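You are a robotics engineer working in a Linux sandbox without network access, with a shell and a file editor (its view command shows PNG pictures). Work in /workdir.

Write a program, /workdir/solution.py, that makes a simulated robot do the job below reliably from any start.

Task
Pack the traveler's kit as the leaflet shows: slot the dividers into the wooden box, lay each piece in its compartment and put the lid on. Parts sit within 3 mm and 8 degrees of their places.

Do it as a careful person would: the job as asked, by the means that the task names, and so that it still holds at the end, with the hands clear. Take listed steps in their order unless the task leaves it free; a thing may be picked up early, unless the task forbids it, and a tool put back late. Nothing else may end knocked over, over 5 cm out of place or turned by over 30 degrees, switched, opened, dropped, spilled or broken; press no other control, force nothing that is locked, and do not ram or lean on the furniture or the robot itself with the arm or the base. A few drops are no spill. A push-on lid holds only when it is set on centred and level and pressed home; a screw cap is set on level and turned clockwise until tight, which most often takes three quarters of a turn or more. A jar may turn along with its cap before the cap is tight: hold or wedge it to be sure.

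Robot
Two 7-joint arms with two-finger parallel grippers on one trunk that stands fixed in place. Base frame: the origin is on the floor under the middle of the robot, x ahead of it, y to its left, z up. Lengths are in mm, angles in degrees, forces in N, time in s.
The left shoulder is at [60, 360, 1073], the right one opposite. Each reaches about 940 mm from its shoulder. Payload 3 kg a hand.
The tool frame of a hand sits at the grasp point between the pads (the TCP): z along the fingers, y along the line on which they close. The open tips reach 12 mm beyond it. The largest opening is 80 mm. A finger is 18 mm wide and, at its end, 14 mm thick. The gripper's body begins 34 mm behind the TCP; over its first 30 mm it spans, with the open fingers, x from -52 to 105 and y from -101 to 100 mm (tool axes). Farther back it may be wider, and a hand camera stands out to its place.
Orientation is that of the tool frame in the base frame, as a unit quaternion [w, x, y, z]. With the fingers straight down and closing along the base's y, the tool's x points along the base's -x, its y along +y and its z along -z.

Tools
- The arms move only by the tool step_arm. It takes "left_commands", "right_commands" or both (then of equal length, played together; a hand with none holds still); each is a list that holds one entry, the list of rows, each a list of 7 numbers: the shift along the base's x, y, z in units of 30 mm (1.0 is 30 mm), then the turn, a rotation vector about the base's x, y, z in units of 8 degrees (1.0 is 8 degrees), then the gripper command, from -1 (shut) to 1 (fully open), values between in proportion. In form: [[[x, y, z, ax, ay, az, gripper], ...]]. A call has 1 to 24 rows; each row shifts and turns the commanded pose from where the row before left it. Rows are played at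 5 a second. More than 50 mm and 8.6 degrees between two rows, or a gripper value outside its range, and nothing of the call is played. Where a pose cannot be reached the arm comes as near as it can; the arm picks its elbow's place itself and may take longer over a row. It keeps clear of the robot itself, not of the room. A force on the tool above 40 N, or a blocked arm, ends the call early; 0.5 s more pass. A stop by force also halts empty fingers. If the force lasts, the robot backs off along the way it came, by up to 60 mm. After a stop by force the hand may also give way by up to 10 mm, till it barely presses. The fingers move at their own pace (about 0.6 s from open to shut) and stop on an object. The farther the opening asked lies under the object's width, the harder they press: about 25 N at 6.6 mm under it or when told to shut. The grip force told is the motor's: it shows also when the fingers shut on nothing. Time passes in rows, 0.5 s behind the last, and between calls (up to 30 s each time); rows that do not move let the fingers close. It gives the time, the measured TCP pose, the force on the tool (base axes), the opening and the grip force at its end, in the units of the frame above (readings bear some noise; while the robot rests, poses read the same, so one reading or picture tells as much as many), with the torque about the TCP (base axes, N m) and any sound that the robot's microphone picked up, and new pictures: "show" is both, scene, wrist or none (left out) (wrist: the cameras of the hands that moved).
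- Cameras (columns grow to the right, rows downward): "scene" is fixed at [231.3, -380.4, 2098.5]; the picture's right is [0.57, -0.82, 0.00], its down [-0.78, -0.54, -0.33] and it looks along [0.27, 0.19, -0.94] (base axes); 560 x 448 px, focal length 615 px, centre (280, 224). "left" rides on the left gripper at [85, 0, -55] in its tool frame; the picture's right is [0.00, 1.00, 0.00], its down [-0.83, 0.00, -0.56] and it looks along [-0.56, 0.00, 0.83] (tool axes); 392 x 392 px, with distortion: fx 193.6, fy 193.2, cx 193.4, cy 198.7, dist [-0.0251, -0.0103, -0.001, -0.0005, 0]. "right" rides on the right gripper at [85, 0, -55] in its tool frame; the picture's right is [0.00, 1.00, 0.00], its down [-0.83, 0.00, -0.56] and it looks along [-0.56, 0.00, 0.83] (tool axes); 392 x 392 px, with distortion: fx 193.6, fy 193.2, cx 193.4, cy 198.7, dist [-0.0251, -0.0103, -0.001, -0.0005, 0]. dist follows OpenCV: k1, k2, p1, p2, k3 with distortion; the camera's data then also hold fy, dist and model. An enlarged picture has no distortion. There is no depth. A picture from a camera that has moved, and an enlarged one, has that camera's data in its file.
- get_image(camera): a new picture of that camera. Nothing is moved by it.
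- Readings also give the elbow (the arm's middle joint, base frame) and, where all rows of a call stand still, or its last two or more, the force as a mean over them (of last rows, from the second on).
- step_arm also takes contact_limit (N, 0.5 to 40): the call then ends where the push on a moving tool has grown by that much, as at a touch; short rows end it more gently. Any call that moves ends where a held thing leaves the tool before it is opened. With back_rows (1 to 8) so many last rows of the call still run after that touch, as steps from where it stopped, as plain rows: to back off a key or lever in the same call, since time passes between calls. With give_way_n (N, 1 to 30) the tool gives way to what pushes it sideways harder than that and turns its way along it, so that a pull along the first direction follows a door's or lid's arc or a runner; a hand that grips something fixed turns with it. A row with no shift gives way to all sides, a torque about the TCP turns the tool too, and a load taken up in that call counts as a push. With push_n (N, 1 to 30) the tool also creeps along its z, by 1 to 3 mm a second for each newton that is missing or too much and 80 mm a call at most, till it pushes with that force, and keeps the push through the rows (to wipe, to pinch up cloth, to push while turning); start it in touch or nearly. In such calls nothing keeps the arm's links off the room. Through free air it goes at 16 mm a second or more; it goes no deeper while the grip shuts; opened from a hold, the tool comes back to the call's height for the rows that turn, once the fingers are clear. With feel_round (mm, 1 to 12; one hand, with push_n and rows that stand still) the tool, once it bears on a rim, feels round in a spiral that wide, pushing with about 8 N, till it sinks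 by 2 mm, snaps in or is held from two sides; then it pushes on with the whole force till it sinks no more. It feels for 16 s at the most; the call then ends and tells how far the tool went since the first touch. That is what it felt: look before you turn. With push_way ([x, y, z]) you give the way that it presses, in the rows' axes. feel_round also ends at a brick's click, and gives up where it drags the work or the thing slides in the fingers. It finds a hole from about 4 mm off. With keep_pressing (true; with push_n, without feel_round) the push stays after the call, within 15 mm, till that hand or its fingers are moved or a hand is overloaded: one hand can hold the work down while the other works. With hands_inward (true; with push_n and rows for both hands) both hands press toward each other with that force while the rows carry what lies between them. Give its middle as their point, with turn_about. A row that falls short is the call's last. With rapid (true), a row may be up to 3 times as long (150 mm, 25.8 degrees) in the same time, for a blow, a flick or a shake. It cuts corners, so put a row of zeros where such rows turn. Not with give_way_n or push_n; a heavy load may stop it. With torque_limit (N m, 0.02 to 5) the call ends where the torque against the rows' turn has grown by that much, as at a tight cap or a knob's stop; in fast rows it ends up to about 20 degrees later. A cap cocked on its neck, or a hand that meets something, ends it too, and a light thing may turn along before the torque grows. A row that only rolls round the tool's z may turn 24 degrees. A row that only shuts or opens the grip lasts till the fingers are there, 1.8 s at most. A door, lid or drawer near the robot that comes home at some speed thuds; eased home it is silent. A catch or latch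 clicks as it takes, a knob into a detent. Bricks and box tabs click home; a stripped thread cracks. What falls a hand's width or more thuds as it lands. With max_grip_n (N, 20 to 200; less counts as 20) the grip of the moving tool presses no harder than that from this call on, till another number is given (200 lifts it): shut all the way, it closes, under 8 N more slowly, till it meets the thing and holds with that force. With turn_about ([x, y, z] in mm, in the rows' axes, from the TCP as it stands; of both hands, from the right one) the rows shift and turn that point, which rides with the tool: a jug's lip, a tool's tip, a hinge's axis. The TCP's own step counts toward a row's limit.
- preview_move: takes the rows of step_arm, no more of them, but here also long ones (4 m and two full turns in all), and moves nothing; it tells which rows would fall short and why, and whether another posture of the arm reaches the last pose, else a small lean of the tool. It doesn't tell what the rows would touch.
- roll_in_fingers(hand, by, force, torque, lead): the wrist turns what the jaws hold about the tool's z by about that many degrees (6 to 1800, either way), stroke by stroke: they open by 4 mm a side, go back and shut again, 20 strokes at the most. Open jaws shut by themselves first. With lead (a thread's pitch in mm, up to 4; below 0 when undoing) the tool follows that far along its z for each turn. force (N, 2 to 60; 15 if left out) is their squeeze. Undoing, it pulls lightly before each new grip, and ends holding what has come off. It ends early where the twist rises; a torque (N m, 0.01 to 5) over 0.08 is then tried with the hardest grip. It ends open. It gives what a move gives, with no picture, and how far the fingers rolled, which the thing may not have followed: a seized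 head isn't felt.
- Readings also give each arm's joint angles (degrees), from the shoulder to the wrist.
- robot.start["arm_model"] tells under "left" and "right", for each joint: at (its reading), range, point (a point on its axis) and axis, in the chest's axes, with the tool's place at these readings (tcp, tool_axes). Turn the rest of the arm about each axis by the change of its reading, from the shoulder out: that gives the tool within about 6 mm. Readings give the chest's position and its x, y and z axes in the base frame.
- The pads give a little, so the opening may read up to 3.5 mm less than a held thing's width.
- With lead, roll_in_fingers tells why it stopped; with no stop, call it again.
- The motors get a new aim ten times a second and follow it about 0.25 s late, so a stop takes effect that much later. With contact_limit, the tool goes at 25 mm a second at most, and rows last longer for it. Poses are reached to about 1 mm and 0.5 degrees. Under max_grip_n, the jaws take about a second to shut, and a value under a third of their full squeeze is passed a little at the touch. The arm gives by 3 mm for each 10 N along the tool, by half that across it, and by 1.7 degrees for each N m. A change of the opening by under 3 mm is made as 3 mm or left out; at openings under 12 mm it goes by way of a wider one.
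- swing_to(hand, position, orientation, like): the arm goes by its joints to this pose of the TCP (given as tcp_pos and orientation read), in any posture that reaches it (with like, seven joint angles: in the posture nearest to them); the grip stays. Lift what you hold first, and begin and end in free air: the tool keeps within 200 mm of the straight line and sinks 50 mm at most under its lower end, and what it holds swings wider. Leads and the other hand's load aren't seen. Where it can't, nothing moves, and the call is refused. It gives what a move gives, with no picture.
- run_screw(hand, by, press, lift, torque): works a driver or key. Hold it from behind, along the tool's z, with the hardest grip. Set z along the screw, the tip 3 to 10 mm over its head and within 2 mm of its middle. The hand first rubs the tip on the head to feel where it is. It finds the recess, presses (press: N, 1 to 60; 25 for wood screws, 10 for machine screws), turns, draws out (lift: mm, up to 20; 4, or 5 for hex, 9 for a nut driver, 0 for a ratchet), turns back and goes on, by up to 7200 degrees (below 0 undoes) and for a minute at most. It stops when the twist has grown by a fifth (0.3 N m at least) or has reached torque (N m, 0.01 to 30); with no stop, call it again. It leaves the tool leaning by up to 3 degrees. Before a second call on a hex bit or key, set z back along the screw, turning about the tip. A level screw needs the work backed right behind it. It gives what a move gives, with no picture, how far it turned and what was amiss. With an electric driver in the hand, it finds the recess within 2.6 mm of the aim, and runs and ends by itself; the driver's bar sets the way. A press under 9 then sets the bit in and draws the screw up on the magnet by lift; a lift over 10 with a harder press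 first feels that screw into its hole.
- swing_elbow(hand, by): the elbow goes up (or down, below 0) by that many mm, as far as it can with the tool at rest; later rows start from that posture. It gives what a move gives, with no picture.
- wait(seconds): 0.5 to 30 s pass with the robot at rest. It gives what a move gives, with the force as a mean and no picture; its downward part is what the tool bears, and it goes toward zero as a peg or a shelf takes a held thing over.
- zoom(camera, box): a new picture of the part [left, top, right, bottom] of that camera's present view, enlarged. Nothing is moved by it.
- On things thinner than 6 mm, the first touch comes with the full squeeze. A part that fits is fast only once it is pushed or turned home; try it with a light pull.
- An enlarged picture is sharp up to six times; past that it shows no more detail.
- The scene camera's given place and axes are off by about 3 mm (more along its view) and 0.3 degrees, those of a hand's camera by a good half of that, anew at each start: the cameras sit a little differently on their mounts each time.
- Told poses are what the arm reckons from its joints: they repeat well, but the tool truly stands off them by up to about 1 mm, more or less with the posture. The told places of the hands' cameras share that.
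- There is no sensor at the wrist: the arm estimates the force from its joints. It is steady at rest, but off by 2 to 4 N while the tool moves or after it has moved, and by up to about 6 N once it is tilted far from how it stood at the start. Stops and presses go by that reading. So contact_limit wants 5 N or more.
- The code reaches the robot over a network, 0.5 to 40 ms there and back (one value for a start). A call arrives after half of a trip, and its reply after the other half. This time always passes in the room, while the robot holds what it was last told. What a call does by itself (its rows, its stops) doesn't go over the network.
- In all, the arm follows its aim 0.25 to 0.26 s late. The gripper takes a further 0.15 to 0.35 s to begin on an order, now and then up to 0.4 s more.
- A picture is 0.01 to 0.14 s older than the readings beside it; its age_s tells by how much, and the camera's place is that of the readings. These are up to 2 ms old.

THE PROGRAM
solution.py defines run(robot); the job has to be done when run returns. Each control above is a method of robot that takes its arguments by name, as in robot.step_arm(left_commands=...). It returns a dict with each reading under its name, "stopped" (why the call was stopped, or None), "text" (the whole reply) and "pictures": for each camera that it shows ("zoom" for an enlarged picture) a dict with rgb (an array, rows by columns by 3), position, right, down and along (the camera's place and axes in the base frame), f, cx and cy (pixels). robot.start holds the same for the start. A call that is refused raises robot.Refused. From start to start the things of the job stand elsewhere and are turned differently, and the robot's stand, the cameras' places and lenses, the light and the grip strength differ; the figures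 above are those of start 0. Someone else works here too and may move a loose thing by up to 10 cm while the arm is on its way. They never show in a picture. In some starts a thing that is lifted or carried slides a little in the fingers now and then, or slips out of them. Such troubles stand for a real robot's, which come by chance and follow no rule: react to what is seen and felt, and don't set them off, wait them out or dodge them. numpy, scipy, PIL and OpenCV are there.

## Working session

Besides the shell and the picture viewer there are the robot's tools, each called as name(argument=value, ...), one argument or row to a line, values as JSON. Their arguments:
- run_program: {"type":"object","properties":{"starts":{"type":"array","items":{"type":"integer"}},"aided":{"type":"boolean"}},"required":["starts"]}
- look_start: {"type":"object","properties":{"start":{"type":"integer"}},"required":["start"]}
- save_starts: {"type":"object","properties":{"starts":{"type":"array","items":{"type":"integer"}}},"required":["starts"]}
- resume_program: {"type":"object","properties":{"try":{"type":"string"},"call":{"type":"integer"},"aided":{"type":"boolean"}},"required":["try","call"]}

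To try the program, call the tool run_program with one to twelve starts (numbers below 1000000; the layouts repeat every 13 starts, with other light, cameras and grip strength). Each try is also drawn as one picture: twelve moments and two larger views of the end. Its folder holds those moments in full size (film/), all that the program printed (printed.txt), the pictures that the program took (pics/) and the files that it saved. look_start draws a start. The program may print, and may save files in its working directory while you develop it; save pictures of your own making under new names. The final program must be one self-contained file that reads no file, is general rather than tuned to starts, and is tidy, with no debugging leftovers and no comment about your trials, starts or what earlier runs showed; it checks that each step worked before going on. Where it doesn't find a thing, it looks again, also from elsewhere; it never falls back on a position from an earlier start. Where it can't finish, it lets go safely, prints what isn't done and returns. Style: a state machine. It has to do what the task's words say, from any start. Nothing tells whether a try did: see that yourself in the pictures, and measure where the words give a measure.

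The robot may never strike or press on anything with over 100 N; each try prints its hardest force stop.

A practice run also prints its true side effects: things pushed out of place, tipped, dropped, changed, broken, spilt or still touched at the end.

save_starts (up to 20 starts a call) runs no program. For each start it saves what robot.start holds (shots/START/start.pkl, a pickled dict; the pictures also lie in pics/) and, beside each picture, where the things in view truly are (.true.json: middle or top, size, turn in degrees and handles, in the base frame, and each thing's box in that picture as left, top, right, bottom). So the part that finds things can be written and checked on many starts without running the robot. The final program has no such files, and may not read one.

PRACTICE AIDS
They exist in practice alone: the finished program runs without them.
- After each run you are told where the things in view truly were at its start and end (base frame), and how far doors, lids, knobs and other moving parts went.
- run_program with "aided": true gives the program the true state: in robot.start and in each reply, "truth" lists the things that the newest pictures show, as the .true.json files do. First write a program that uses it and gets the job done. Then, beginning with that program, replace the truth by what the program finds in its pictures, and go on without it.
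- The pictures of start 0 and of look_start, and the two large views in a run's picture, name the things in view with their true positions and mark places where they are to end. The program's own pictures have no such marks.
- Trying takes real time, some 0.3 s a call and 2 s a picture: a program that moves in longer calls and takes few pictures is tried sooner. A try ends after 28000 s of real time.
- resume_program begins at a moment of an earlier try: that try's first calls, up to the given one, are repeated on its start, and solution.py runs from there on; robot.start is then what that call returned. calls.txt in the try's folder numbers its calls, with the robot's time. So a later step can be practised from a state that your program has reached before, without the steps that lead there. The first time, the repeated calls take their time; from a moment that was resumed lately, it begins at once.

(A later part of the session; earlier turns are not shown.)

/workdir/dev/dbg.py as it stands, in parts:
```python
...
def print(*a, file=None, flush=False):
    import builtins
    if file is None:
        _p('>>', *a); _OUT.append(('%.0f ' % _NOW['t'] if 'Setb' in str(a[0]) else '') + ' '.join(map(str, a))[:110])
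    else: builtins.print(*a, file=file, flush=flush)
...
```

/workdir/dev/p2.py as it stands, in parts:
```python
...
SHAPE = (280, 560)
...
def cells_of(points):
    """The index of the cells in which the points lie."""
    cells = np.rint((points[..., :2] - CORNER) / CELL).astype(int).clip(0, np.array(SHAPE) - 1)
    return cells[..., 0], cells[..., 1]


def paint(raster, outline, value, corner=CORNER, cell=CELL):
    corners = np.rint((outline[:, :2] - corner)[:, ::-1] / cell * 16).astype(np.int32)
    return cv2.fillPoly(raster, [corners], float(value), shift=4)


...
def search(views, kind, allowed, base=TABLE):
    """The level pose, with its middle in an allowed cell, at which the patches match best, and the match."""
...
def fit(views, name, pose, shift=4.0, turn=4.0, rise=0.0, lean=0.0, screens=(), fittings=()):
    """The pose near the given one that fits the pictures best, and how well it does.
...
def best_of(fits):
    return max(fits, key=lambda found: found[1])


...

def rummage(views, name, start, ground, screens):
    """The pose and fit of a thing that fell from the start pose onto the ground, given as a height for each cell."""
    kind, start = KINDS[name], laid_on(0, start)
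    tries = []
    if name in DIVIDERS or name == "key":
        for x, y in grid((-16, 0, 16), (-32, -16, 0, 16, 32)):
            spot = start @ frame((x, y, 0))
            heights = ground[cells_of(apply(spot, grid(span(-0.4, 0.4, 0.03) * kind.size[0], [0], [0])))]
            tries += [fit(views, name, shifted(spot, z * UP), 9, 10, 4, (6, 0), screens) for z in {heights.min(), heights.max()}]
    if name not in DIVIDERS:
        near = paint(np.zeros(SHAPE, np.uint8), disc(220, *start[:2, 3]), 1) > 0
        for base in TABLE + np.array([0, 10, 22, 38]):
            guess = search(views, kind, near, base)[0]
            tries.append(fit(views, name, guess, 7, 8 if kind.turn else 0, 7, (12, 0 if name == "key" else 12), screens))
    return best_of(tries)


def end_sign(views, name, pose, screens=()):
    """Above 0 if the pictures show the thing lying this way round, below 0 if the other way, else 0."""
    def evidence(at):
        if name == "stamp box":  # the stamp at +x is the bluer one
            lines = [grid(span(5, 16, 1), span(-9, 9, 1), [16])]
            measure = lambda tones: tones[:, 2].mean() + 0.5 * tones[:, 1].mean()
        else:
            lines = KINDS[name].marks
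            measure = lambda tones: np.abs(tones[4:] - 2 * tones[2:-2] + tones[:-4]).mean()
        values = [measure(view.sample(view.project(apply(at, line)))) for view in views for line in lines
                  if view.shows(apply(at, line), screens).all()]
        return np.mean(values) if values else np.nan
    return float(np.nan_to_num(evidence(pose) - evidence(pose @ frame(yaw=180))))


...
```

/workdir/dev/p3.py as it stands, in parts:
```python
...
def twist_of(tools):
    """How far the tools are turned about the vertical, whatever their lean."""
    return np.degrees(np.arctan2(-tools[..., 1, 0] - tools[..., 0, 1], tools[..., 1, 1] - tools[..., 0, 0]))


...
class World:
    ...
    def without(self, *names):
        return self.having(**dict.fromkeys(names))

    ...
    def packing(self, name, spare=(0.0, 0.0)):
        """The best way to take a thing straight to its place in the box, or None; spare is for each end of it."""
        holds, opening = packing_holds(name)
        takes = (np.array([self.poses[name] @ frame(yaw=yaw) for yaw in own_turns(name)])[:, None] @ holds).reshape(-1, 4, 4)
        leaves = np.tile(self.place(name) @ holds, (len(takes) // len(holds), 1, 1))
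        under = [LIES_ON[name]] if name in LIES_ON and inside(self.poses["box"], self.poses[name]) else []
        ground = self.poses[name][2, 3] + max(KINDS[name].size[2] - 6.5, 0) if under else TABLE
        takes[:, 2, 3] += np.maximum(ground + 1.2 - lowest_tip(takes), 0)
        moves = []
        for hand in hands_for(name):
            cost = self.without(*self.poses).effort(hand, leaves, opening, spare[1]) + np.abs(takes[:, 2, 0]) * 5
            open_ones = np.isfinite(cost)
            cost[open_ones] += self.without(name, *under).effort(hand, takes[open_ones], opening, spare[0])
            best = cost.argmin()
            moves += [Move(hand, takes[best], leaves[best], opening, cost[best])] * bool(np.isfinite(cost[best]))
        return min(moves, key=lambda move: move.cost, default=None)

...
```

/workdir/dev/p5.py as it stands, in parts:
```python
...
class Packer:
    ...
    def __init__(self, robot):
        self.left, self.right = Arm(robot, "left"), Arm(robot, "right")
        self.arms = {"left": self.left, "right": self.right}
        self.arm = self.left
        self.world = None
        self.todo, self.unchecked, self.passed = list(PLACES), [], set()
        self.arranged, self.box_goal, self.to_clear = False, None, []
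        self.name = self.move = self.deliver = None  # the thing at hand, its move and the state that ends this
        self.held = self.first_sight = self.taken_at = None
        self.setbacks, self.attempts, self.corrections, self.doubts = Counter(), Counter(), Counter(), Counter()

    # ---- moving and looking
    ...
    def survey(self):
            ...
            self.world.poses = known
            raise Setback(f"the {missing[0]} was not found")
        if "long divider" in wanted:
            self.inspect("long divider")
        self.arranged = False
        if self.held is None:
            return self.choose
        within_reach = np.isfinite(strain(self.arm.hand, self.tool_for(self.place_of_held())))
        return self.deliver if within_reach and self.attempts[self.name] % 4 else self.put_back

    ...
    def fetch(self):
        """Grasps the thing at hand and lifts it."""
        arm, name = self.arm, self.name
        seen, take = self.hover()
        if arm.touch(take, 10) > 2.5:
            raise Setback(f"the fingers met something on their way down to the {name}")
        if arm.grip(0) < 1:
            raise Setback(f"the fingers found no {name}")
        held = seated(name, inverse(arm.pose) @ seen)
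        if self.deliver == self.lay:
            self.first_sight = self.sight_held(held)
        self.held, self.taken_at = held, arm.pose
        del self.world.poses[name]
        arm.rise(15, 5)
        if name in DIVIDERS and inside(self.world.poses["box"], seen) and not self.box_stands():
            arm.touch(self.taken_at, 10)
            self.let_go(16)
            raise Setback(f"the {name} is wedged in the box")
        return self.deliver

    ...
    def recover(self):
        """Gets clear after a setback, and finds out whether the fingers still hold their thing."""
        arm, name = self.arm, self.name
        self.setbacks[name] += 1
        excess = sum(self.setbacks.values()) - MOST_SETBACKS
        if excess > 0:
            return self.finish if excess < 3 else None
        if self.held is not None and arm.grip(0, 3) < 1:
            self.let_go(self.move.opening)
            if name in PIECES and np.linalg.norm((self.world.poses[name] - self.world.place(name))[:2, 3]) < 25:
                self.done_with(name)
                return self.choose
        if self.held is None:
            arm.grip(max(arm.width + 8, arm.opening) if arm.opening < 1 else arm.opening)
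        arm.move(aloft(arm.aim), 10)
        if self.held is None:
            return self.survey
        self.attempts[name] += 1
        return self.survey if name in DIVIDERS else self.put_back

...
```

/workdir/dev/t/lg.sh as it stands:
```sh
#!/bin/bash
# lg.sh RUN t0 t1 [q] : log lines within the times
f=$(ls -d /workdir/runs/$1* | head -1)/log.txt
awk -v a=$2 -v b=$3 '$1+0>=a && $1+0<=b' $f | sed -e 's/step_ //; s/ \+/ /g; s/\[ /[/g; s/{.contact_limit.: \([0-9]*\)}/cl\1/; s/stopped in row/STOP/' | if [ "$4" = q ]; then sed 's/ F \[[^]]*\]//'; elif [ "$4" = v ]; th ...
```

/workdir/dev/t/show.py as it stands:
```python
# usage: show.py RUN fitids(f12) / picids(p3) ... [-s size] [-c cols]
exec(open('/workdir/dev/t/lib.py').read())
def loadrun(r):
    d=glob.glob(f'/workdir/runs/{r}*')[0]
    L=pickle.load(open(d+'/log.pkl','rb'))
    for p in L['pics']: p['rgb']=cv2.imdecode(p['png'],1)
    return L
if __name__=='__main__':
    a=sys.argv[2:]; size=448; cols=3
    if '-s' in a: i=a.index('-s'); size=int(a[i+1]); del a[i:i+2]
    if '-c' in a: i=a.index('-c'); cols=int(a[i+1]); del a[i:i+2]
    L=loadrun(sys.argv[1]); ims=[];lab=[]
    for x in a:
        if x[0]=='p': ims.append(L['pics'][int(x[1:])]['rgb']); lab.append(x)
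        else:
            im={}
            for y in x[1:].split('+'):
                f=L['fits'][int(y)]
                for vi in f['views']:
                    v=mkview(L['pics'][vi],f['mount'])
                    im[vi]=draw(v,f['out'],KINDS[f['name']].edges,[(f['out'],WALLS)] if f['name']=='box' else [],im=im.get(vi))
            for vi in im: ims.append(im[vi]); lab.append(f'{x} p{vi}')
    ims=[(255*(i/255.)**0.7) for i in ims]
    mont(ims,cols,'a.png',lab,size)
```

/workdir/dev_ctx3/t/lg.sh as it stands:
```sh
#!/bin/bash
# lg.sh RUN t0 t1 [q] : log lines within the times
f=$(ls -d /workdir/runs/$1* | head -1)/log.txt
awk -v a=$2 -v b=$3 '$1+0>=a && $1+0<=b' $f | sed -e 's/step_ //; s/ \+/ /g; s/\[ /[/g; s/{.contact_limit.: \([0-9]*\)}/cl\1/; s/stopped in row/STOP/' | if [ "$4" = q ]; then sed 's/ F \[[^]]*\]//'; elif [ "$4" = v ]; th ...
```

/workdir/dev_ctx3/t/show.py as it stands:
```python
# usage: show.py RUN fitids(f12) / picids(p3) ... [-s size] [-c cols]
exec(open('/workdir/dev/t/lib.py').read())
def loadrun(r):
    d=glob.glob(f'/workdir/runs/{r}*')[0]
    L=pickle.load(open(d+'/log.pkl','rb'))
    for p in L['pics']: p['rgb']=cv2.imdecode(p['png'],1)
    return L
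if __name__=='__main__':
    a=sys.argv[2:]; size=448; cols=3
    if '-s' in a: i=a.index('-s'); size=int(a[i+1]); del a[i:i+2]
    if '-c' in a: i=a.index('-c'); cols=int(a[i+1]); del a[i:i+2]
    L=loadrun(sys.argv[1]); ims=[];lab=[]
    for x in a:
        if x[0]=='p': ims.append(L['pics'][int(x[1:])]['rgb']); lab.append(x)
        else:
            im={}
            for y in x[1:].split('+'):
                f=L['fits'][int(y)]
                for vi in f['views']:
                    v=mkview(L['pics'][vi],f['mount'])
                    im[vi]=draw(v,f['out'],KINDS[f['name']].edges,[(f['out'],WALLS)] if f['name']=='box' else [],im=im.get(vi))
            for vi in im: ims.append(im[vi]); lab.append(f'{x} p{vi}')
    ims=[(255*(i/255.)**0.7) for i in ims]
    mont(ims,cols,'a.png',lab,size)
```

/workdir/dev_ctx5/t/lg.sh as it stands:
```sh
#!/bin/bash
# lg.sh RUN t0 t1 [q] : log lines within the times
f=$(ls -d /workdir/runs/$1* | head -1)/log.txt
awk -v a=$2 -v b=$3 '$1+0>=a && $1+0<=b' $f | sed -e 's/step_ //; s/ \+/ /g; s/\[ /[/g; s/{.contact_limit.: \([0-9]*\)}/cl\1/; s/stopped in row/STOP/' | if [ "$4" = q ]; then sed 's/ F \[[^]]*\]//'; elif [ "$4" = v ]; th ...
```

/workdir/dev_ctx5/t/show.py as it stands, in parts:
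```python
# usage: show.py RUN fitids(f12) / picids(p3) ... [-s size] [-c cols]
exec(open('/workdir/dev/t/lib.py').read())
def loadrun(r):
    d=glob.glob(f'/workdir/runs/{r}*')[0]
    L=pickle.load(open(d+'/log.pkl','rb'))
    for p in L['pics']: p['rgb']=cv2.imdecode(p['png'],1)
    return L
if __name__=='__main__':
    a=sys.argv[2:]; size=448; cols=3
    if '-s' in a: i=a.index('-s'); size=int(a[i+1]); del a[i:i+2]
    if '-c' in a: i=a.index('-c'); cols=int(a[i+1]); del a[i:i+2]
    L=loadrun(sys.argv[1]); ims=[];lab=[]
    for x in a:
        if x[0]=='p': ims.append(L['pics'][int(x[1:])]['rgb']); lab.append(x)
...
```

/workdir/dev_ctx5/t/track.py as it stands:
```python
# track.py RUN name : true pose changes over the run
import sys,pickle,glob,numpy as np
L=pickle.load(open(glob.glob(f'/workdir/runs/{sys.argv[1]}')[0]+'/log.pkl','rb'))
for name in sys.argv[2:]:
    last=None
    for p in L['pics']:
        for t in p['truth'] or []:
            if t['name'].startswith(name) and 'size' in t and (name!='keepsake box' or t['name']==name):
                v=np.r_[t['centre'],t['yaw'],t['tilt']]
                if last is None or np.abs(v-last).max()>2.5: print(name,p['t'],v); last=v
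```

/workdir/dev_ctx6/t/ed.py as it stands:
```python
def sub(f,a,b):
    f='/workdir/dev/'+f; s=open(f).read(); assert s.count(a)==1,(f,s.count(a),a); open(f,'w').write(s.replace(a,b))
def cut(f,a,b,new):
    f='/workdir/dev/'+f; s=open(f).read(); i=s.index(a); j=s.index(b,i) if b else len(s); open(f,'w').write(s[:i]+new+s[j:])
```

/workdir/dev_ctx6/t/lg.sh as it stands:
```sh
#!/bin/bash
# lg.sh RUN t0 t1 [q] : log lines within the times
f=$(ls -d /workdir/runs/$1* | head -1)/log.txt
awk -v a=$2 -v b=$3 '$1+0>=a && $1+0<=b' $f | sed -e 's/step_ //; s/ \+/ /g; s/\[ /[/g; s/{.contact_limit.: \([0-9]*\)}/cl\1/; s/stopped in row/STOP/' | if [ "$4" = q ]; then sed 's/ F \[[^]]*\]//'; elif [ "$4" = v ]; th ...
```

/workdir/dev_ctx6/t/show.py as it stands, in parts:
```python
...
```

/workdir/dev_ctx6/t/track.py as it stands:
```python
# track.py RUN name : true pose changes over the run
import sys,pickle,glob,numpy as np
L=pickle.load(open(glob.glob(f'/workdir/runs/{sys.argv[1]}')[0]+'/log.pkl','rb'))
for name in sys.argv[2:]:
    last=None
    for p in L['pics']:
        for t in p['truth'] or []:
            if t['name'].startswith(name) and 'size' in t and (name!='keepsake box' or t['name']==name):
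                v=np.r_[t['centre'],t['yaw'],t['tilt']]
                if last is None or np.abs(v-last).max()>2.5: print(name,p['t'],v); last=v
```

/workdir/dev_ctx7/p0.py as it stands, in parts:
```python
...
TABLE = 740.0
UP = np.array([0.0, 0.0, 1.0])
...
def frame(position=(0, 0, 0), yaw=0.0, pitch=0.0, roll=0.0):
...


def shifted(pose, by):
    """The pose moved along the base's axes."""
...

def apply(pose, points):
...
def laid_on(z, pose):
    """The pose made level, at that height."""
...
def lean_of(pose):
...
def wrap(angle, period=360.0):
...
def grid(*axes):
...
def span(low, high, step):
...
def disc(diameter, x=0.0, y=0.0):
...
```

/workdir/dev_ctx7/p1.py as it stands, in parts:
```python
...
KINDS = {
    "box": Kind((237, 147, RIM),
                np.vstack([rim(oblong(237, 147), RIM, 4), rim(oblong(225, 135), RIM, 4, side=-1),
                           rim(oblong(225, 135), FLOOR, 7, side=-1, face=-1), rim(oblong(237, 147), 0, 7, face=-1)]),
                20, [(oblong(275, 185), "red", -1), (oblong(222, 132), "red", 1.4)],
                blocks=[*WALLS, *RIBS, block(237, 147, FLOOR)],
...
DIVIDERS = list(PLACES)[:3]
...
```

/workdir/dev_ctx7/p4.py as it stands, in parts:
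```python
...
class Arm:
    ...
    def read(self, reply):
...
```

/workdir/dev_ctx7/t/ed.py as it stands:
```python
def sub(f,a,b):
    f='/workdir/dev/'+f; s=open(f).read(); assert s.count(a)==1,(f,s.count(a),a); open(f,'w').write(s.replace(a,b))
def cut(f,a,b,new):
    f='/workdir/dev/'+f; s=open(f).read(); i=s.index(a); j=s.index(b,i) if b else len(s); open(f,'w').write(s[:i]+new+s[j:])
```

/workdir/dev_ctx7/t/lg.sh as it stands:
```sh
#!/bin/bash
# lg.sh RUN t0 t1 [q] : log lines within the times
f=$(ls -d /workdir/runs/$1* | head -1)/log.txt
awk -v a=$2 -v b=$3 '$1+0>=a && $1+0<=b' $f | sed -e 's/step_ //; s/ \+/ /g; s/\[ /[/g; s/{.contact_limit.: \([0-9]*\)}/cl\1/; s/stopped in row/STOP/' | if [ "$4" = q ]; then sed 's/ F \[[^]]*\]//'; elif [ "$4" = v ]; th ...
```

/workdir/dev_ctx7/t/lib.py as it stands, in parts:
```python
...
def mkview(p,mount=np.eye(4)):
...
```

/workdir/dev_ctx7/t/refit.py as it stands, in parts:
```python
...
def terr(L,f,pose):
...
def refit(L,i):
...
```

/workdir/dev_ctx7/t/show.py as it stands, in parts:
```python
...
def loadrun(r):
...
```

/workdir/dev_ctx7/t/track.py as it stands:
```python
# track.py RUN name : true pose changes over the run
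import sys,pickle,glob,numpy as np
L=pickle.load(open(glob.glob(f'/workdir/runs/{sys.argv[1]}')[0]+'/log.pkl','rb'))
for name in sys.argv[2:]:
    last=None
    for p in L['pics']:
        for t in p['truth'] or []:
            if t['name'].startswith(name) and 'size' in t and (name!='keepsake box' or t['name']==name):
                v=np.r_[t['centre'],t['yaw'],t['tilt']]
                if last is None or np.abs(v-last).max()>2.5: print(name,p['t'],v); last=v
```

View /workdir/view/a.png

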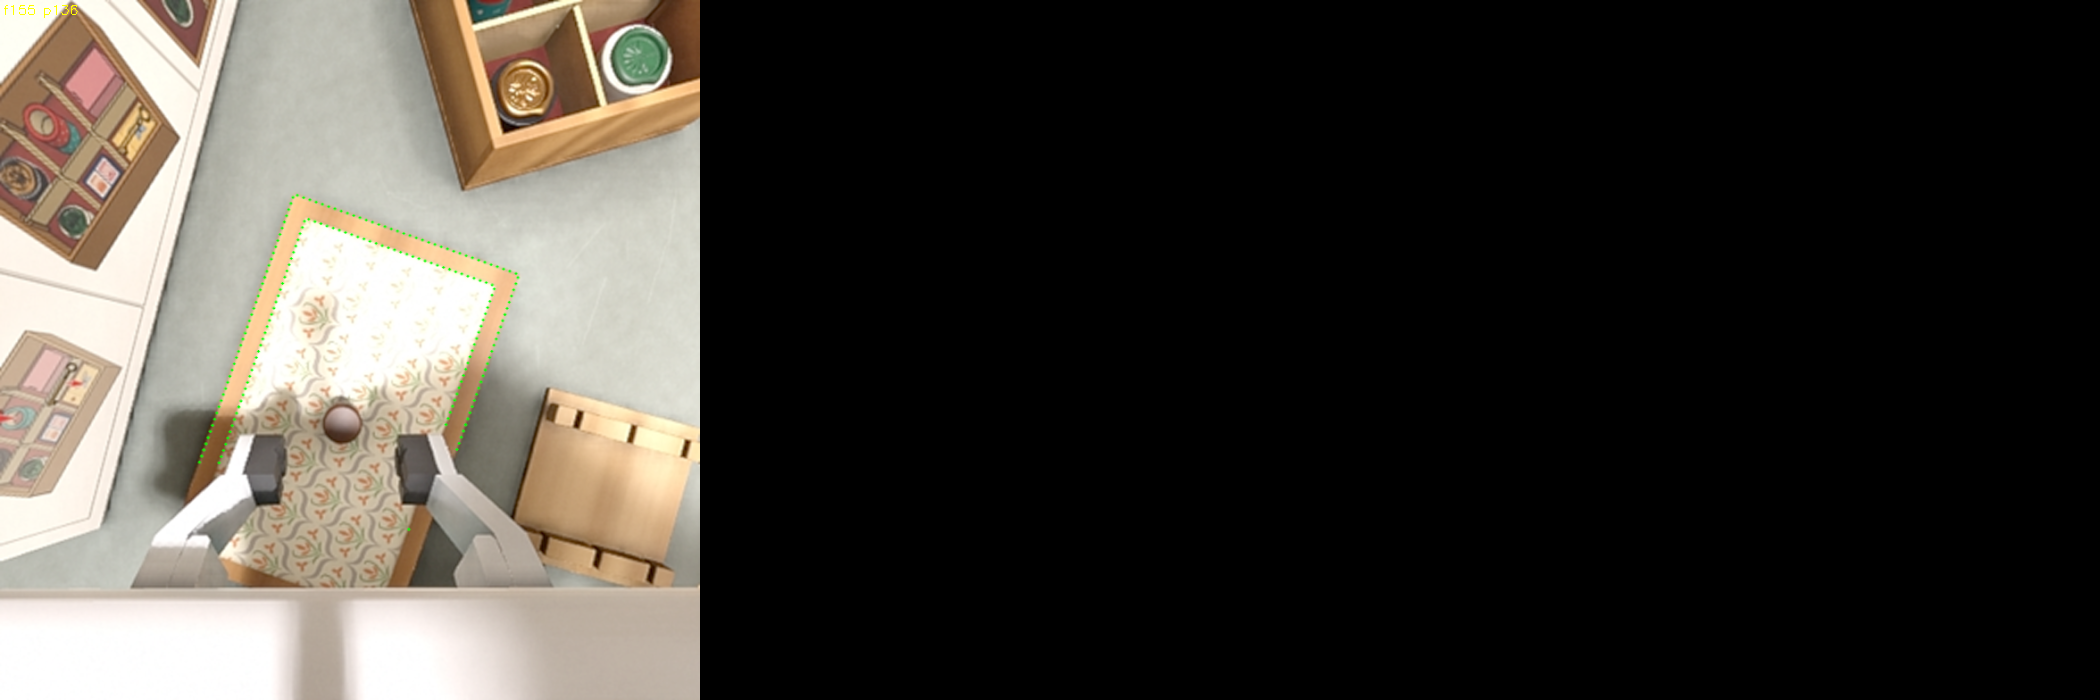

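```bash
cd /workdir && for f in runs/0[12]*/log.txt; do grep -B3 "left the tool" $f | grep -q . && python3 - $f <<'EOF'
import sys,re
L=open(sys.argv[1]).read().split('\n')
st='';lift=None
for i,l in enumerate(L):
    if 'STATE' in l:
        if any(k in l for k in (' lay',' stage',' level',' fit_lid')) and 'fetch' in st: lift=float(l.split()[0]); lp=prev
        st=l
    m=re.search(r'#\d+ \S+ [rl] n\d+ \[([^\]]*)\]',l)
    if m:
        p=[float(x) for x in m.group(1).split(',')]
        if 'left the tool' in l: print(sys.argv[1][5:17],' '.join(st.split()[2:]),'dt %.1f'%(float(l.split()[0])-(lift or 0)),'d',[round(a-b) for a,b in zip(p,lp)] if lift else p)
        prev=p
EOF
done; python3 dev/t/show.py 030_start57 p15 p16 p17 -s 600
```

```text
013_start0/l lay pink tickets dt 3.0 d [21, 55, 51]
017_start1/l survey long divider dt 91.1 d [81, -285, 132]
019_start7/l level long divider dt 1.1 d [-1, 0, 47]
020_start5/l lay manila tags dt 1.6 d [0, 3, 52]
020_start7/l lay pink tickets dt 2.8 d [29, 35, 51]
022_start19/ lay manila tags dt 1.4 d [0, 0, 52]
022_start24/ slot long divider dt 21.7 d [113, -199, 16]
026_start40/ lay manila tags dt 1.2 d [0, 0, 52]
028_start43/ slot long divider dt 22.1 d [58, -291, -2]
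028_start43/ fit_lid lid dt 1.3 d [-1, 0, 55]
028_start45/ lay red tape dt 1.9 d [-22, 0, 54]
028_start47/ stage red tape dt 3.1 d [-13, 6, 1]
029_start42/ stage bee tin dt 2.4 d [-63, 0, 54]
```

View /workdir/view/a.png

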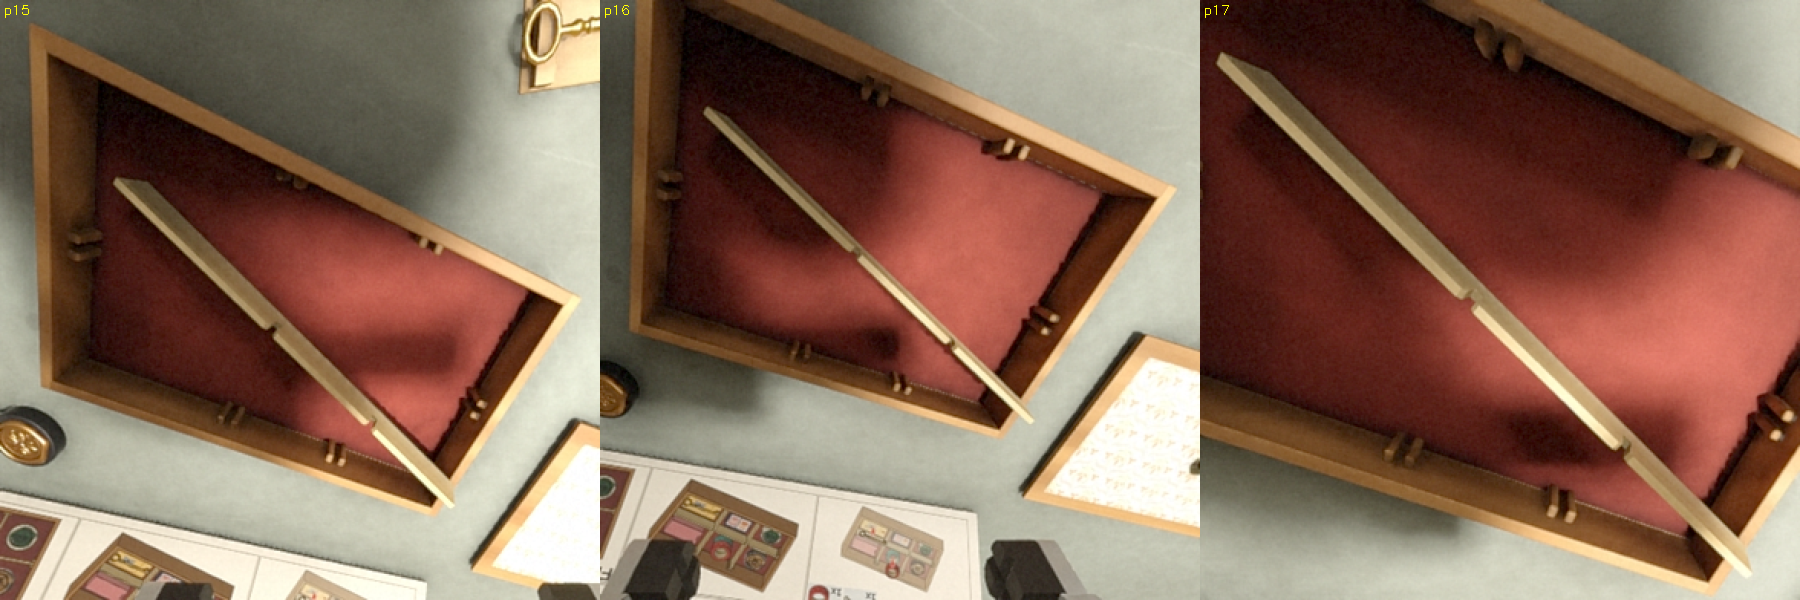

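```bash
cd /workdir && W=170 dev/t/lg.sh 030_start58 108 540 v | grep -v "fit.* \(lid\|divider rest\|pink\|stamp\|teal\|red\|tree\|manila\|key\|bee\|box\)" | head -60; python3 dev/t/track.py 030_start58 'long divider' | head; python3 dev/t/track.py 030_start59 'tree seal tin'| tail -8
```

```text
 111.1 held20 long divider v[12] q0.98 [749.9 -94.2 807.5] -98.9/1.7 moved [0.7 0.1 0.7] 0.1 err [0. 0.1 0.5] 0.1 tilt 0
 111.1 slip xyz [0. -0.1 -1.4] pitch 1.7
 111.1 held21 long divider v[13] q0.93 [750. -94.2 807.3] -99.0/1.7 moved [0.7 0.2 0.4] 0.1 err [0.1 0.1 0.2] 0.0 tilt 0
 111.1 slip xyz [0. -0.2 -1.2] pitch 1.8
 111.1 INJECT ['long divider', 'slot', -1]
 114.8 SETBACK the held thing slipped out of the fingers
 114.8 >> Setback: the held thing slipped out of the fingers.
 114.8 STATE recover long divider
 119.1 STATE survey long divider
 133.3 dividers {'first': [580.0, 152.0, 86.0], 'secon': [614.0, 150.0, 86.0]}
 143.0 rummage34 long divider v[18, 19] q0.44 [779.6 -130.1 745. ] -105.6/7.8 moved [14.2 33.9 5. ] -6.6 err [-4.8 24.5 -8.1] -0.6 tilt 93
 163.0 dividers {'first': [614.0, 150.0, 86.0], 'secon': [580.0, 153.0, 86.0]}
 175.2 rummage46 long divider v[24, 25] q0.44 [778.7 -133. 744.4] -105.5/7.8 moved [17.2 33.5 4.4] -6.5 err [-5.7 21.5 -8.7] -0.5 tilt 93
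 175.2 SETBACK the long divider was not found
 175.2 >> Setback: the long divider was not found.
 175.2 STATE recover long divider
 179.5 STATE survey long divider
 193.2 dividers {'first': [580.0, 153.0, 86.0], 'secon': [614.0, 151.0, 86.0]}
 203.8 rummage58 long divider v[29, 30] q0.43 [779. -131.5 744.2] -105.4/8.1 moved [15.7 33.6 4.2] -6.4 err [-5.4 23. -8.9] -0.4 tilt 93
 222.6 dividers {'first': [580.0, 153.0, 86.0], 'secon': [614.0, 150.0, 86.0]}
 234.9 rummage70 long divider v[35, 36] q0.43 [780. -130.5 743.3] -105.5/7.9 moved [14.5 34.4 3.3] -6.5 err [-4.4 24.1 -9.8] -0.5 tilt 93
 234.9 SETBACK the long divider was not found
 234.9 >> Setback: the long divider was not found.
 234.9 STATE recover long divider
 239.3 STATE survey long divider
 253.1 dividers {'first': [580.0, 153.0, 86.0], 'secon': [614.0, 150.0, 86.0]}
 263.9 rummage82 long divider v[40, 41] q0.44 [778. -134.6 744.3] -105.5/7.8 moved [18.9 33. 4.3] -6.5 err [-6.4 19.9 -8.8] -0.5 tilt 93
 282.6 dividers {'first': [580.0, 153.0, 85.0], 'secon': [614.0, 150.0, 86.0]}
 295.1 rummage94 long divider v[46, 47] q0.45 [777.4 -137.6 743.3] -105.5/7.8 moved [22. 33. 3.3] -6.5 err [-7. 16.9 -9.8] -0.5 tilt 93
 295.1 SETBACK the long divider was not found
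 295.1 >> Setback: the long divider was not found.
 295.1 STATE recover long divider
 299.5 STATE survey long divider
 313.2 dividers {'first': [580.0, 153.0, 86.0], 'secon': [614.0, 150.0, 86.0]}
 324.0 rummage106 long divider v[51, 52] q0.43 [778.9 -130.1 746. ] -105.5/8.0 moved [14.3 33.3 6. ] -6.4 err [-5.5 24.4 -7.1] -0.5 tilt 93
 343.8 dividers {'first': [614.0, 150.0, 86.0], 'secon': [580.0, 153.0, 85.0]}
 357.2 rummage118 long divider v[57, 58] q0.45 [777.3 -139.1 742.4] -105.6/7.5 moved [23.4 33.1 2.4] -6.6 err [-7. 15.5 -10.7] -0.6 tilt 93
 362.8 fit119 long divider v[59] q0.47 [776.9 -139. 742.4] -105.4/7.5 moved [0. -0.5 0. ] 0.2 err [-7.5 15.6 -10.7] -0.4 tilt 93
 362.8 STATE choose long divider
 362.8 STATE slide_box long divider
 384.7 STATE choose long divider
 386.7 fit123 long divider v[63] q0.30 [769.4 -136.9 742.4] -108.9/7.5 moved [0. -7.8 0. ] -3.5 err [8. -23.3 -10.7] -3.9 tilt 94
 386.7 SETBACK the long divider is not where it was
 386.7 >> Setback: the long divider is not where it was.
 386.7 STATE recover long divider
 388.3 STATE survey long divider
 402.5 dividers {'first': [580.0, 152.0, 86.0], 'secon': [614.0, 149.0, 86.0]}
 413.5 rummage135 long divider v[67, 68] q0.50 [738.7 -149.4 742. ] -105.4/6.3 moved [20.2 -34.1 2. ] 0.1 err [-22.7 -35.6 -11.1] -0.4 tilt 94
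 418.3 fit136 long divider v[69] q0.47 [738.7 -149.5 742. ] -105.5/6.3 moved [0. 0.1 0. ] -0.1 err [-22.6 -35.6 -11.1] -0.5 tilt 94
 418.3 STATE choose long divider
 418.3 STATE slide_box long divider
 445.8 STATE choose long divider
 448.0 fit140 long divider v[73] q0.15 [743.4 -150.8 742. ] -96.9/6.3 moved [-0. 4.9 0. ] 8.5 err [-9.9 -46.9 -11.1] 8.1 tilt 94
 448.0 SETBACK the long divider is not where it was
 448.0 >> Setback: the long divider is not where it was.
 448.0 STATE recover long divider
 449.5 STATE survey long divider
 463.9 dividers {'first': [580.0, 153.0, 86.0], 'secon': [614.0, 150.0, 86.0]}
 474.6 rummage152 long divider v[77, 78] q0.49 [732.4 -133.9 738.3] -105.1/7.9 moved [-13.3 -10.2 -1.7] 0.3 err [-21. -30.3 -14.8] -0.1 tilt 94
 479.6 fit153 long divider v[79] q0.52 [732.6 -134. 738.3] -105.1/7.9 moved [0. 0.2 0. ] 0.0 err [-20.7 -30.4 -14.8] -0.1 tilt 94
long divider 11.1 [649. 148. 755. -95.   0.]
long divider 111.1 [750. -94. 818. -99.   0.]
long divider 124.6 [ 784. -156.  764. -105.   93.]
long divider 384.7 [ 761. -115.  764. -105.   94.]
long divider 445.8 [ 753. -105.  764. -105.   94.]
long divider 538.0 [ 753. -105.  764. -105.   90.]
tree seal tin 11.6 [ 695. -289.  748.  170.    0.]
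tree seal tin 382.2 [ 758. -314.  748.  173.    0.]
tree seal tin 426.9 [ 752. -176.  765. -163.   90.]
```

```bash
cd /workdir && W=170 dev/t/lg.sh 030_start59 355 500 v | grep -v "fit.* \(lid\|divider rest\|pink\|stamp\|teal\|red\|manila\|key\|bee\)" | head -60; W=170 dev/t/lg.sh 030_start59 108 200 v | grep -v "fit.* \(lid\|divider rest\|pink\|stamp\|teal\|red\|tree\|manila\|key\|bee\|box\)" | head -40
```

```text
 359.8 fit69 box v[53] q0.90 [765.9 -126.9 740.1] -74.2/0.0 moved [-0.5 -0.3 0.1] 0.0 err [-0.1 0.1 0.1] -0.2 tilt 0
 359.8 fit70 box v[54] q0.83 [765.8 -127.2 740.1] -74.2/0.0 moved [0.3 -0.2 0. ] -0.0 err [-0.2 -0.2 0.1] -0.2 tilt 0
 359.8 ident71 bee tin v[55] q0.74 [777.1 -39.9 745.1] -74.2/0.0 moved [-1.4 0.1 0. ] -0.0 err [0.1 0.1 0.1] -0.2 tilt 0
 359.8 ident72 bee tin v[56] q0.74 [777.1 -40. 745.1] -74.2/0.0 moved [-1.4 0.1 0. ] -0.0 err [0.1 0. 0.1] -0.2 tilt 0
 359.8 ident73 bee tin v[56] q0.74 [777.1 -40. 745.1] -74.0/0.0 moved [1.1 0. 0. ] -74.0 err [0.1 0. 0.1] 0.0 tilt 0
 359.8 off bee tin [-1.4 0.1 0. ] -0.0 lean 0.0
 359.8 STATE choose bee tin
 363.4 ident74 tree tin v[57] q0.86 [695.4 -288.4 740. ] 171.0/0.0 moved [0. -0.2 0. ] 171.0 err [0.4 0.6 0. ] 1.0 tilt 0
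 363.4 STATE plan_packing tree tin
 363.4 STATE fetch tree tin
 367.0 fit75 tree tin v[58] q0.69 [695.6 -288.4 740. ] 171.0/0.0 moved [-0.3 0. 0. ] -0.0 err [0.6 0.6 0. ] 1.0 tilt 0
 367.0 sign tree tin 0.0
 371.4 SETBACK the fingers found no tree tin
 371.4 >> Setback: the fingers found no tree tin.
 371.4 STATE recover tree tin
 374.8 STATE survey tree tin
 390.3 fit76 box v[59, 60, 61] q0.98 [765.6 -126.9 740.2] 105.9/0.0 moved [-0.8 0.6 0.2] 0.9 err [-0.4 0.1 0.2] 179.9 tilt 0
 390.3 fit83 tree tin v[59, 60, 61] q0.00 [696.1 -290.7 740. ] 171.0/0.0 moved [-1.1 2.2 0. ] -0.0 err [-61.9 23.3 0. ] -2.0 tilt 0
 390.3 fit86 tree tin v[59, 60, 61] q0.77 [757.8 -313.6 740. ] 0.0/0.0 moved [-0.2 0.4 0. ] 0.0 err [-0.2 0.4 0. ] -173.0 tilt 0
 390.3 STATE choose tree tin
 396.3 ident87 tree tin v[62] q0.86 [758.4 -313.4 740. ] 173.0/0.0 moved [0.6 0.1 0. ] 173.0 err [0.4 0.6 0. ] 0.0 tilt 0
 396.3 STATE plan_packing tree tin
 396.3 STATE fetch tree tin
 400.9 fit88 tree tin v[63] q0.61 [758.3 -313.9 740. ] 173.0/0.0 moved [0. 0.5 0. ] -0.0 err [0.3 0.1 0. ] 0.0 tilt 0
 400.9 sign tree tin 0.0
 406.4 held89 tree tin v[64] q0.63 [759.3 -314.7 740.5] 173.0/3.1 moved [-0.9 0.8 0.5] 0.0 err [1. -0.4 0.5] 0.0 tilt 0
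 406.4 slip xyz [-0.2 0.1 -0.5] pitch -3.1
 407.8 STATE lay tree tin
 412.6 INJECT ['tree tin', 'lay', -8]
 416.0 SETBACK the held thing slipped out of the fingers
 416.0 >> Setback: the held thing slipped out of the fingers.
 416.0 STATE recover tree tin
 420.3 STATE survey tree tin
 435.1 fit90 box v[65, 66, 67] q0.98 [765.6 -126.9 740.3] 105.8/0.0 moved [-0.7 0.6 0.3] 0.8 err [-0.4 0.1 0.3] 179.8 tilt 0
 435.1 fit97 tree tin v[65, 66, 67] q0.34 [734.6 -173.6 740. ] -122.5/0.0 moved [2.7 5.6 0. ] -0.0 err [-17.4 2.4 -17. ] 40.5 tilt 90
 444.9 rummage100 tree tin v[68, 69] q0.45 [753.1 -176.4 769.9] 0.0/9.5 moved [-4.8 22.6 29.9] 122.5 err [-0.2 -0.8 12.8] 163.0 tilt 90
 444.9 STATE choose tree tin
 448.3 ident101 tree tin v[70] q0.37 [750. -169. 769.7] 52.6/9.5 moved [-3.1 7.4 0. ] 52.0 err [-3.3 6.6 12.6] -144.4 tilt 90
 448.3 ident102 tree tin v[71] q0.34 [751.4 -176.2 769.7] 22.3/9.5 moved [-1.6 0.3 0. ] 22.0 err [-1.8 -0.5 12.6] -174.7 tilt 90
 448.3 ident103 tree tin v[71] q0.26 [753. -181.9 769.9] 3.0/0.0 moved [11. 4.1 0. ] 3.0 err [1. -5.9 12.9] 166.0 tilt 90
 448.3 SETBACK the tree tin is not where it was
 448.3 >> Setback: the tree tin is not where it was.
 448.3 STATE recover tree tin
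 450.1 STATE survey tree tin
 463.4 fit104 box v[72, 73, 74] q0.98 [765.8 -126.8 740. ] 105.8/0.0 moved [-0.7 0.4 0. ] 0.8 err [-0.2 0.2 0. ] 179.8 tilt 0
 463.4 fit111 tree tin v[72, 73, 74] q0.44 [755.6 -171. 740. ] 0.0/0.0 moved [2.5 5.5 0. ] 0.0 err [3.6 5. -17. ] 163.0 tilt 90
 472.1 rummage115 tree tin v[75, 76] q0.39 [751.7 -181. 774.2] -0.0/13.3 moved [-1.3 -4.6 34.2] -0.0 err [-1.9 -4.1 17. ] 163.0 tilt 90
 489.4 fit116 box v[72, 73, 74, 77, 78, 79, 80] q0.96 [765.7 -126.7 740.1] 105.8/0.0 moved [-0.1 2.4 0.1] 0.8 err [-0.3 0.3 0.1] 179.8 tilt 0
 489.4 fit123 tree tin v[72, 73, 74, 77, 78, 79, 80] q0.40 [754.6 -170.5 740. ] 0.0/0.0 moved [1.5 5.9 0. ] 0.0 err [2.6 5.5 -17. ] 163.0 tilt 90
 498.8 rummage126 tree tin v[81, 82] q0.36 [752.4 -169. 748.8] -0.0/17.2 moved [-0.7 7.4 8.8] -0.0 err [0.1 4.6 -8.6] 163.0 tilt 90
 498.8 SETBACK the tree tin was not found
 498.8 >> Setback: the tree tin was not found.
 498.8 STATE recover tree tin
 111.2 held20 long divider v[12] q1.00 [766.1 -105. 806.6] -94.2/0.6 moved [0.2 0. 0.2] -0.0 err [0.2 0.1 -0.4] -0.2 tilt 1
 111.2 slip xyz [0. -0. -0.5] pitch 0.5
 111.2 held21 long divider v[13] q1.00 [766.1 -105. 806.5] -94.1/0.5 moved [0.2 -0. 0.2] -0.0 err [0.1 0.1 -0.5] -0.1 tilt 1
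 111.2 slip xyz [0. 0. -0.4] pitch 0.5
 111.2 INJECT ['long divider', 'slot', 0]
 115.1 SETBACK the held thing slipped out of the fingers
 115.1 >> Setback: the held thing slipped out of the fingers.
 115.1 STATE recover long divider
 119.6 STATE survey long divider
 133.2 dividers {'first': [609.0, 137.0, 85.0], 'secon': [575.0, 140.0, 84.0]}
 142.9 rummage35 long divider v[18, 19] q0.97 [765.7 -127.5 745.3] -94.2/0.2 moved [0.2 0. 5.3] -0.1 err [-0.3 0.5 0.3] -0.2 tilt 0
 147.5 fit36 long divider v[20] q0.98 [766. -127.5 745.3] -94.2/0.2 moved [-0. 0.2 0. ] 0.0 err [-0. 0.5 0.3] -0.2 tilt 0
 147.5 STATE choose long divider
 149.6 fit37 long divider v[21] q0.97 [765.9 -127.5 745.3] -94.2/0.2 moved [-0. -0.1 0. ] 0.0 err [-0.1 0.5 0.3] -0.2 tilt 0
 149.6 STATE plan_packing long divider
 149.6 STATE fetch long divider
 155.9 fit38 long divider v[22] q1.00 [765.8 -127.5 745.3] -94.2/0.2 moved [0. -0.1 -0. ] 0.1 err [-0.2 0.5 0.3] -0.2 tilt 0
 162.2 STATE level long divider
 168.6 STATE slot long divider
 172.6 held40 long divider v[24] q1.00 [767.2 -105.4 806.8] -93.9/0.6 moved [0.2 0.2 0.1] -0.0 err [0.2 0.7 -0.2] 0.1 tilt 1
 172.6 slip xyz [0.1 -0.2 -0.3] pitch 0.4
 172.6 held41 long divider v[25] q0.00 [767.1 -104.9 806.8] -93.9/0.4 moved [-0.3 0.1 0. ] 0.0 err [0.1 1.2 -0.2] 0.1 tilt 1
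 172.6 slip xyz [-0.4 -0.1 -0.2] pitch 0.3
 186.2 STATE choose long divider
 186.2 STATE verify long divider
 194.0 fit45 long divider v[29] q0.97 [766.2 -127. 745. ] -74.3/0.0 moved [0. 0.2 0. ] -0.1 err [0.2 1. 0. ] -0.3 tilt 0
 194.0 off long divider [0. 0.2 0. ] -0.1 lean 0.0
 194.0 STATE choose long divider
 197.8 sign first short divider 0.0
 197.8 ident46 first short divider v[30] q0.98 [608.9 137.5 744. ] 84.5/0.0 moved [0.6 -0.2 0. ] -0.1 err [-0.1 0.5 0. ] 179.5 tilt 0
 197.8 STATE plan_packing first short divider
 197.8 STATE fetch first short divider
```

```bash
cd /workdir && cat dev/t/lib.py; cat dev/t/refit.py; grep -l rummage runs/*/log.txt; grep -h rummage runs/02*/log.txt | cut -c1-170
```

```text
import sys,pickle,glob,time; sys.path.insert(0,'/workdir/dev')
exec(''.join(open(f).read() for f in sorted(glob.glob('/workdir/dev/p[0-9].py'))))
from layouts import truth
from mont import mont
def mkview(p,mount=np.eye(4)):
    T=np.eye(4); T[:3,:3]=p['R']; T[:3,3]=p['tcp']
    v=View(p,T,p['w'],mount); v.rgb=p['rgb']; return v
def draw(v,pose,edges,screens=(),sc=2,im=None,col=(0,255,0)):
    if im is None: im=cv2.resize(v.rgb,None,fx=sc,fy=sc,interpolation=cv2.INTER_CUBIC)
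    P=apply(pose,edges[:,:3]); k=facing(edges,apply(inverse(pose),v.camera()[:3,3]))
    k&=v.shows(P,screens)
    for u in v.project(P[k]): cv2.circle(im,tuple(np.rint(((u+.5)*sc-.5)*16).astype(int).tolist()),16,col,-1,cv2.LINE_AA,4)
    return im

TN={'box':'keepsake box','lid':'keepsake box lid','divider rest':'divider rest','key rest':'key rest','long divider':'long divider','bee tin':'bee seal tin','tree tin':'tree seal tin','teal tape':'teal washi tape','stamp box':'postage stamp box','pink tickets':'pink ticket bundle','manila tags':'manila tag bundle','red tape':'red washi tape','key':'little brass key'}
def alltruth(s):
    T={}
    for k in (s%13,s%13+13):
        if k<20: T.update(truth(k))
    o=glob.glob(f'/workdir/runs/008_start{s%13}/out.pkl')
    if o:
        for p in pickle.load(open(o[0],'rb'))['survey']:
            for t in p['truth']:
                if 'short' not in t['name'] and 'size' in t: T.setdefault(t['name'],t)
    return T
def tpose(t): return frame([*t['centre'][:2],t['foot_top_z'][0]],t['yaw'])
exec(open('/workdir/dev/t/show.py').read().split("\nif __name__")[0])
TN['first short divider']=TN['second short divider']='short divider'
def terr(L,f,pose):
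    name=f['name']; c=apply(pose,(0,0,KINDS[name].size[2]/2))
    T=[t for t in (L['pics'][f['views'][-1]]['truth'] or []) if t['name']==TN.get(name) and 'size' in t]
    if not T: return None
    t=min(T,key=lambda t:np.linalg.norm(c-t['centre'])); return np.r_[c-t['centre'],wrap(yaw_of(pose)-t['yaw'],180)]
def refit(L,i):
    f=L['fits'][i]; vs=[mkview(L['pics'][v],f['mount']) for v in f['views']]
    return (fit if f['kind']=='fit' else identify)(vs,f['name'],f['init'],*f['a'],**f['k'])
if __name__=='__main__':
    L=loadrun(sys.argv[1]); print({p['rgb'].shape for p in L['pics']})
    for i,f in enumerate(L['fits']):
        if len(sys.argv)>2 and str(i) not in sys.argv[2:]: continue
        o,q=refit(L,i); a,b=terr(L,f,f['out']),terr(L,f,o)
        print(i,f['name'][:12],'q %.2f->%.2f'%(f['q'],q),'' if a is None else (a.round(1).tolist(),b.round(1).tolist()))
runs/028_start43/log.txt
runs/030_start57/log.txt
runs/030_start58/log.txt
runs/030_start59/log.txt
 103.6   rummage32 long divider v[16, 17] q0.98 [ 763.1 -209.5  742.7] -90.4/89.9 moved [-11.6  20.2   2.7] -0.1 err [ 11.1  12.6 -13.3] -0.4 tilt 0
 124.5   rummage45 long divider v[22, 23] q0.99 [ 741.7 -223.5  746.6] -90.4/0.0 moved [ 14.1 -21.3   6.6] 0.0 err [ 0.7 -1.5  1.6] -0.4 tilt 0
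```

```bash
cd /workdir && cat > /tmp/e.py <<'EOF'
exec(open('/workdir/dev/t/ed.py').read())
cut('p2.py', 'def rummage(', 'def end_sign', '''def come_to_rest(length, pose, ground):
    """How a long thing lies if it is let down from this pose onto the ground, given as a height for each cell."""
    pose, along, slopes = laid_on(0, pose), span(-length / 2, length / 2, 2), span(-0.4, 0.4, 0.01)
    heights = ground[cells_of(apply(pose, grid(along, [0], [0])))]
    middles = (heights - slopes[:, None] * along).max(1)
    return shifted(pose, middles.min() * UP) @ frame(pitch=-np.degrees(np.arctan(slopes[middles.argmin()])))


def rummage(views, name, start, ground, screens):
    """The pose and fit of a thing that fell from the start pose onto the ground."""
    kind, tries = KINDS[name], []
    if name in DIVIDERS or name == "key":
        for x, y in grid((-16, 0, 16), (-32, -16, 0, 16, 32)):
            guess = come_to_rest(kind.size[0], start @ frame((x, y, 0)), ground)
            tries.append(fit(views, name, guess, 9, 10, 4, (4, 0), screens))
    if name not in DIVIDERS:
        near = paint(np.zeros(SHAPE, np.uint8), disc(220, *start[:2, 3]), 1) > 0
        for base in TABLE + np.array([0, 10, 22, 38]):
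            guess = search(views, kind, near, base)[0]
            tries.append(fit(views, name, guess, 7, 8 if kind.turn else 0, 7, (12, 0 if name == "key" else 12), screens))
    return best_of(tries)


''')
sub('p5.py', '''        self.held = self.first_sight = self.taken_at = None
''', '''        self.held = self.first_sight = self.taken_at = None
        self.hitches = 0  # setbacks since the held thing was taken
''')
sub('p5.py', "return self.deliver if within_reach and self.attempts[self.name] % 4 else self.put_back", "return self.deliver if within_reach and self.hitches < 3 else self.put_back")
sub('p5.py', "self.held, self.taken_at = held, arm.pose\n", "self.held, self.taken_at, self.hitches = held, arm.pose, 0\n")
sub('p5.py', '''        self.attempts[name] += 1
        return self.survey if name in DIVIDERS else self.put_back''', '''        self.hitches += 1
        return self.survey if name in DIVIDERS else self.put_back''')
sub('p3.py', '''            open_ones = np.isfinite(cost)
            cost[open_ones] += self.without(name, *under)''', '''            cost += 3 * (name == "lid") * (np.abs(wrap(twist_of(leaves) - twist_of(takes))) > 90)
            open_ones = np.isfinite(cost)
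            cost[open_ones] += self.without(name, *under)''')
EOF
python3 /tmp/e.py; cat > dev/t/rum.py <<'EOF'
exec(open('/workdir/dev/t/refit.py').read().split("\nif __name__")[0])
for r in sys.argv[1:]:
    L=loadrun(r); n=0
    for i,f in enumerate(L['fits']):
        if f['kind']!='rummage': continue
        n+=1
        if n>2: break
        vs=[mkview(L['pics'][v],f['mount']) for v in f['views']]; t0=time.time()
        o,q=rummage(vs,f['name'],f['init'],*f['a'])
        print(r,i,f['name'],'q %.2f->%.2f'%(f['q'],q),np.round(terr(L,f,o),1),'lean %.1f'%lean_of(o),'%.1fs'%(time.time()-t0))
EOF
OMP_NUM_THREADS=1 python3 dev/t/rum.py 028_start43 030_start57 030_start58 030_start59
```

```text
028_start43 32 long divider q 0.98->0.81 [-2.   1.2  6.1  1.3] lean 4.5 1.8s
028_start43 45 long divider q 0.99->0.77 [-1.6 -4.4  6.7 -1.8] lean 5.2 1.8s
030_start57 32 long divider q 0.66->0.81 [ 0.6  0.1  0.1 -0.2] lean 9.0 1.7s
030_start58 34 long divider q 0.44->0.41 [-8.7 27.   5.1  0.4] lean 10.4 2.0s
030_start58 46 long divider q 0.44->0.40 [-9.7 22.4  3.7  0.2] lean 9.8 2.2s
030_start59 35 long divider q 0.97->0.97 [-0.3  0.5  0.3 -0.2] lean 0.2 2.1s
030_start59 100 tree tin q 0.45->0.45 [ -0.2  -0.8  12.8 -17. ] lean 9.5 0.5s
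```

```bash
cd /workdir && cat > /tmp/e.py <<'EOF'
exec(open('/workdir/dev/t/ed.py').read())
sub('p2.py', '''            guess = come_to_rest(kind.size[0], start @ frame((x, y, 0)), ground)
            tries.append(fit(views, name, guess, 9, 10, 4, (4, 0), screens))
''', '''            for length in (kind.size[0], 20):  # its ends may have caught on something or not
                guess = come_to_rest(length, start @ frame((x, y, 0)), ground)
                tries.append(fit(views, name, guess, 9, 10, 4, (4, 0), screens))
''')
EOF
python3 /tmp/e.py; OMP_NUM_THREADS=1 python3 dev/t/rum.py 028_start43 030_start57 030_start58 030_start59; python3 dev/t/show.py 030_start58 p18 p19 -s 600
```

```text
028_start43 32 long divider q 0.98->0.98 [ 0.3 -1.2 -0.3 -0.3] lean 0.1 3.9s
028_start43 45 long divider q 0.99->0.98 [ 0.3 -7.5 -0.4 -0.4] lean 0.1 4.0s
030_start57 32 long divider q 0.66->0.81 [ 0.6  0.1  0.1 -0.2] lean 9.0 3.7s
030_start58 34 long divider q 0.44->0.45 [-7.7 16.  -8.  -0.7] lean 7.4 3.8s
030_start58 46 long divider q 0.44->0.43 [-6.9 18.3 -8.3 -0.7] lean 7.4 3.9s
030_start59 35 long divider q 0.97->0.97 [-0.3  0.5  0.3 -0.2] lean 0.2 3.6s
030_start59 100 tree tin q 0.45->0.45 [ -0.2  -0.8  12.8 -17. ] lean 9.5 0.6s
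```

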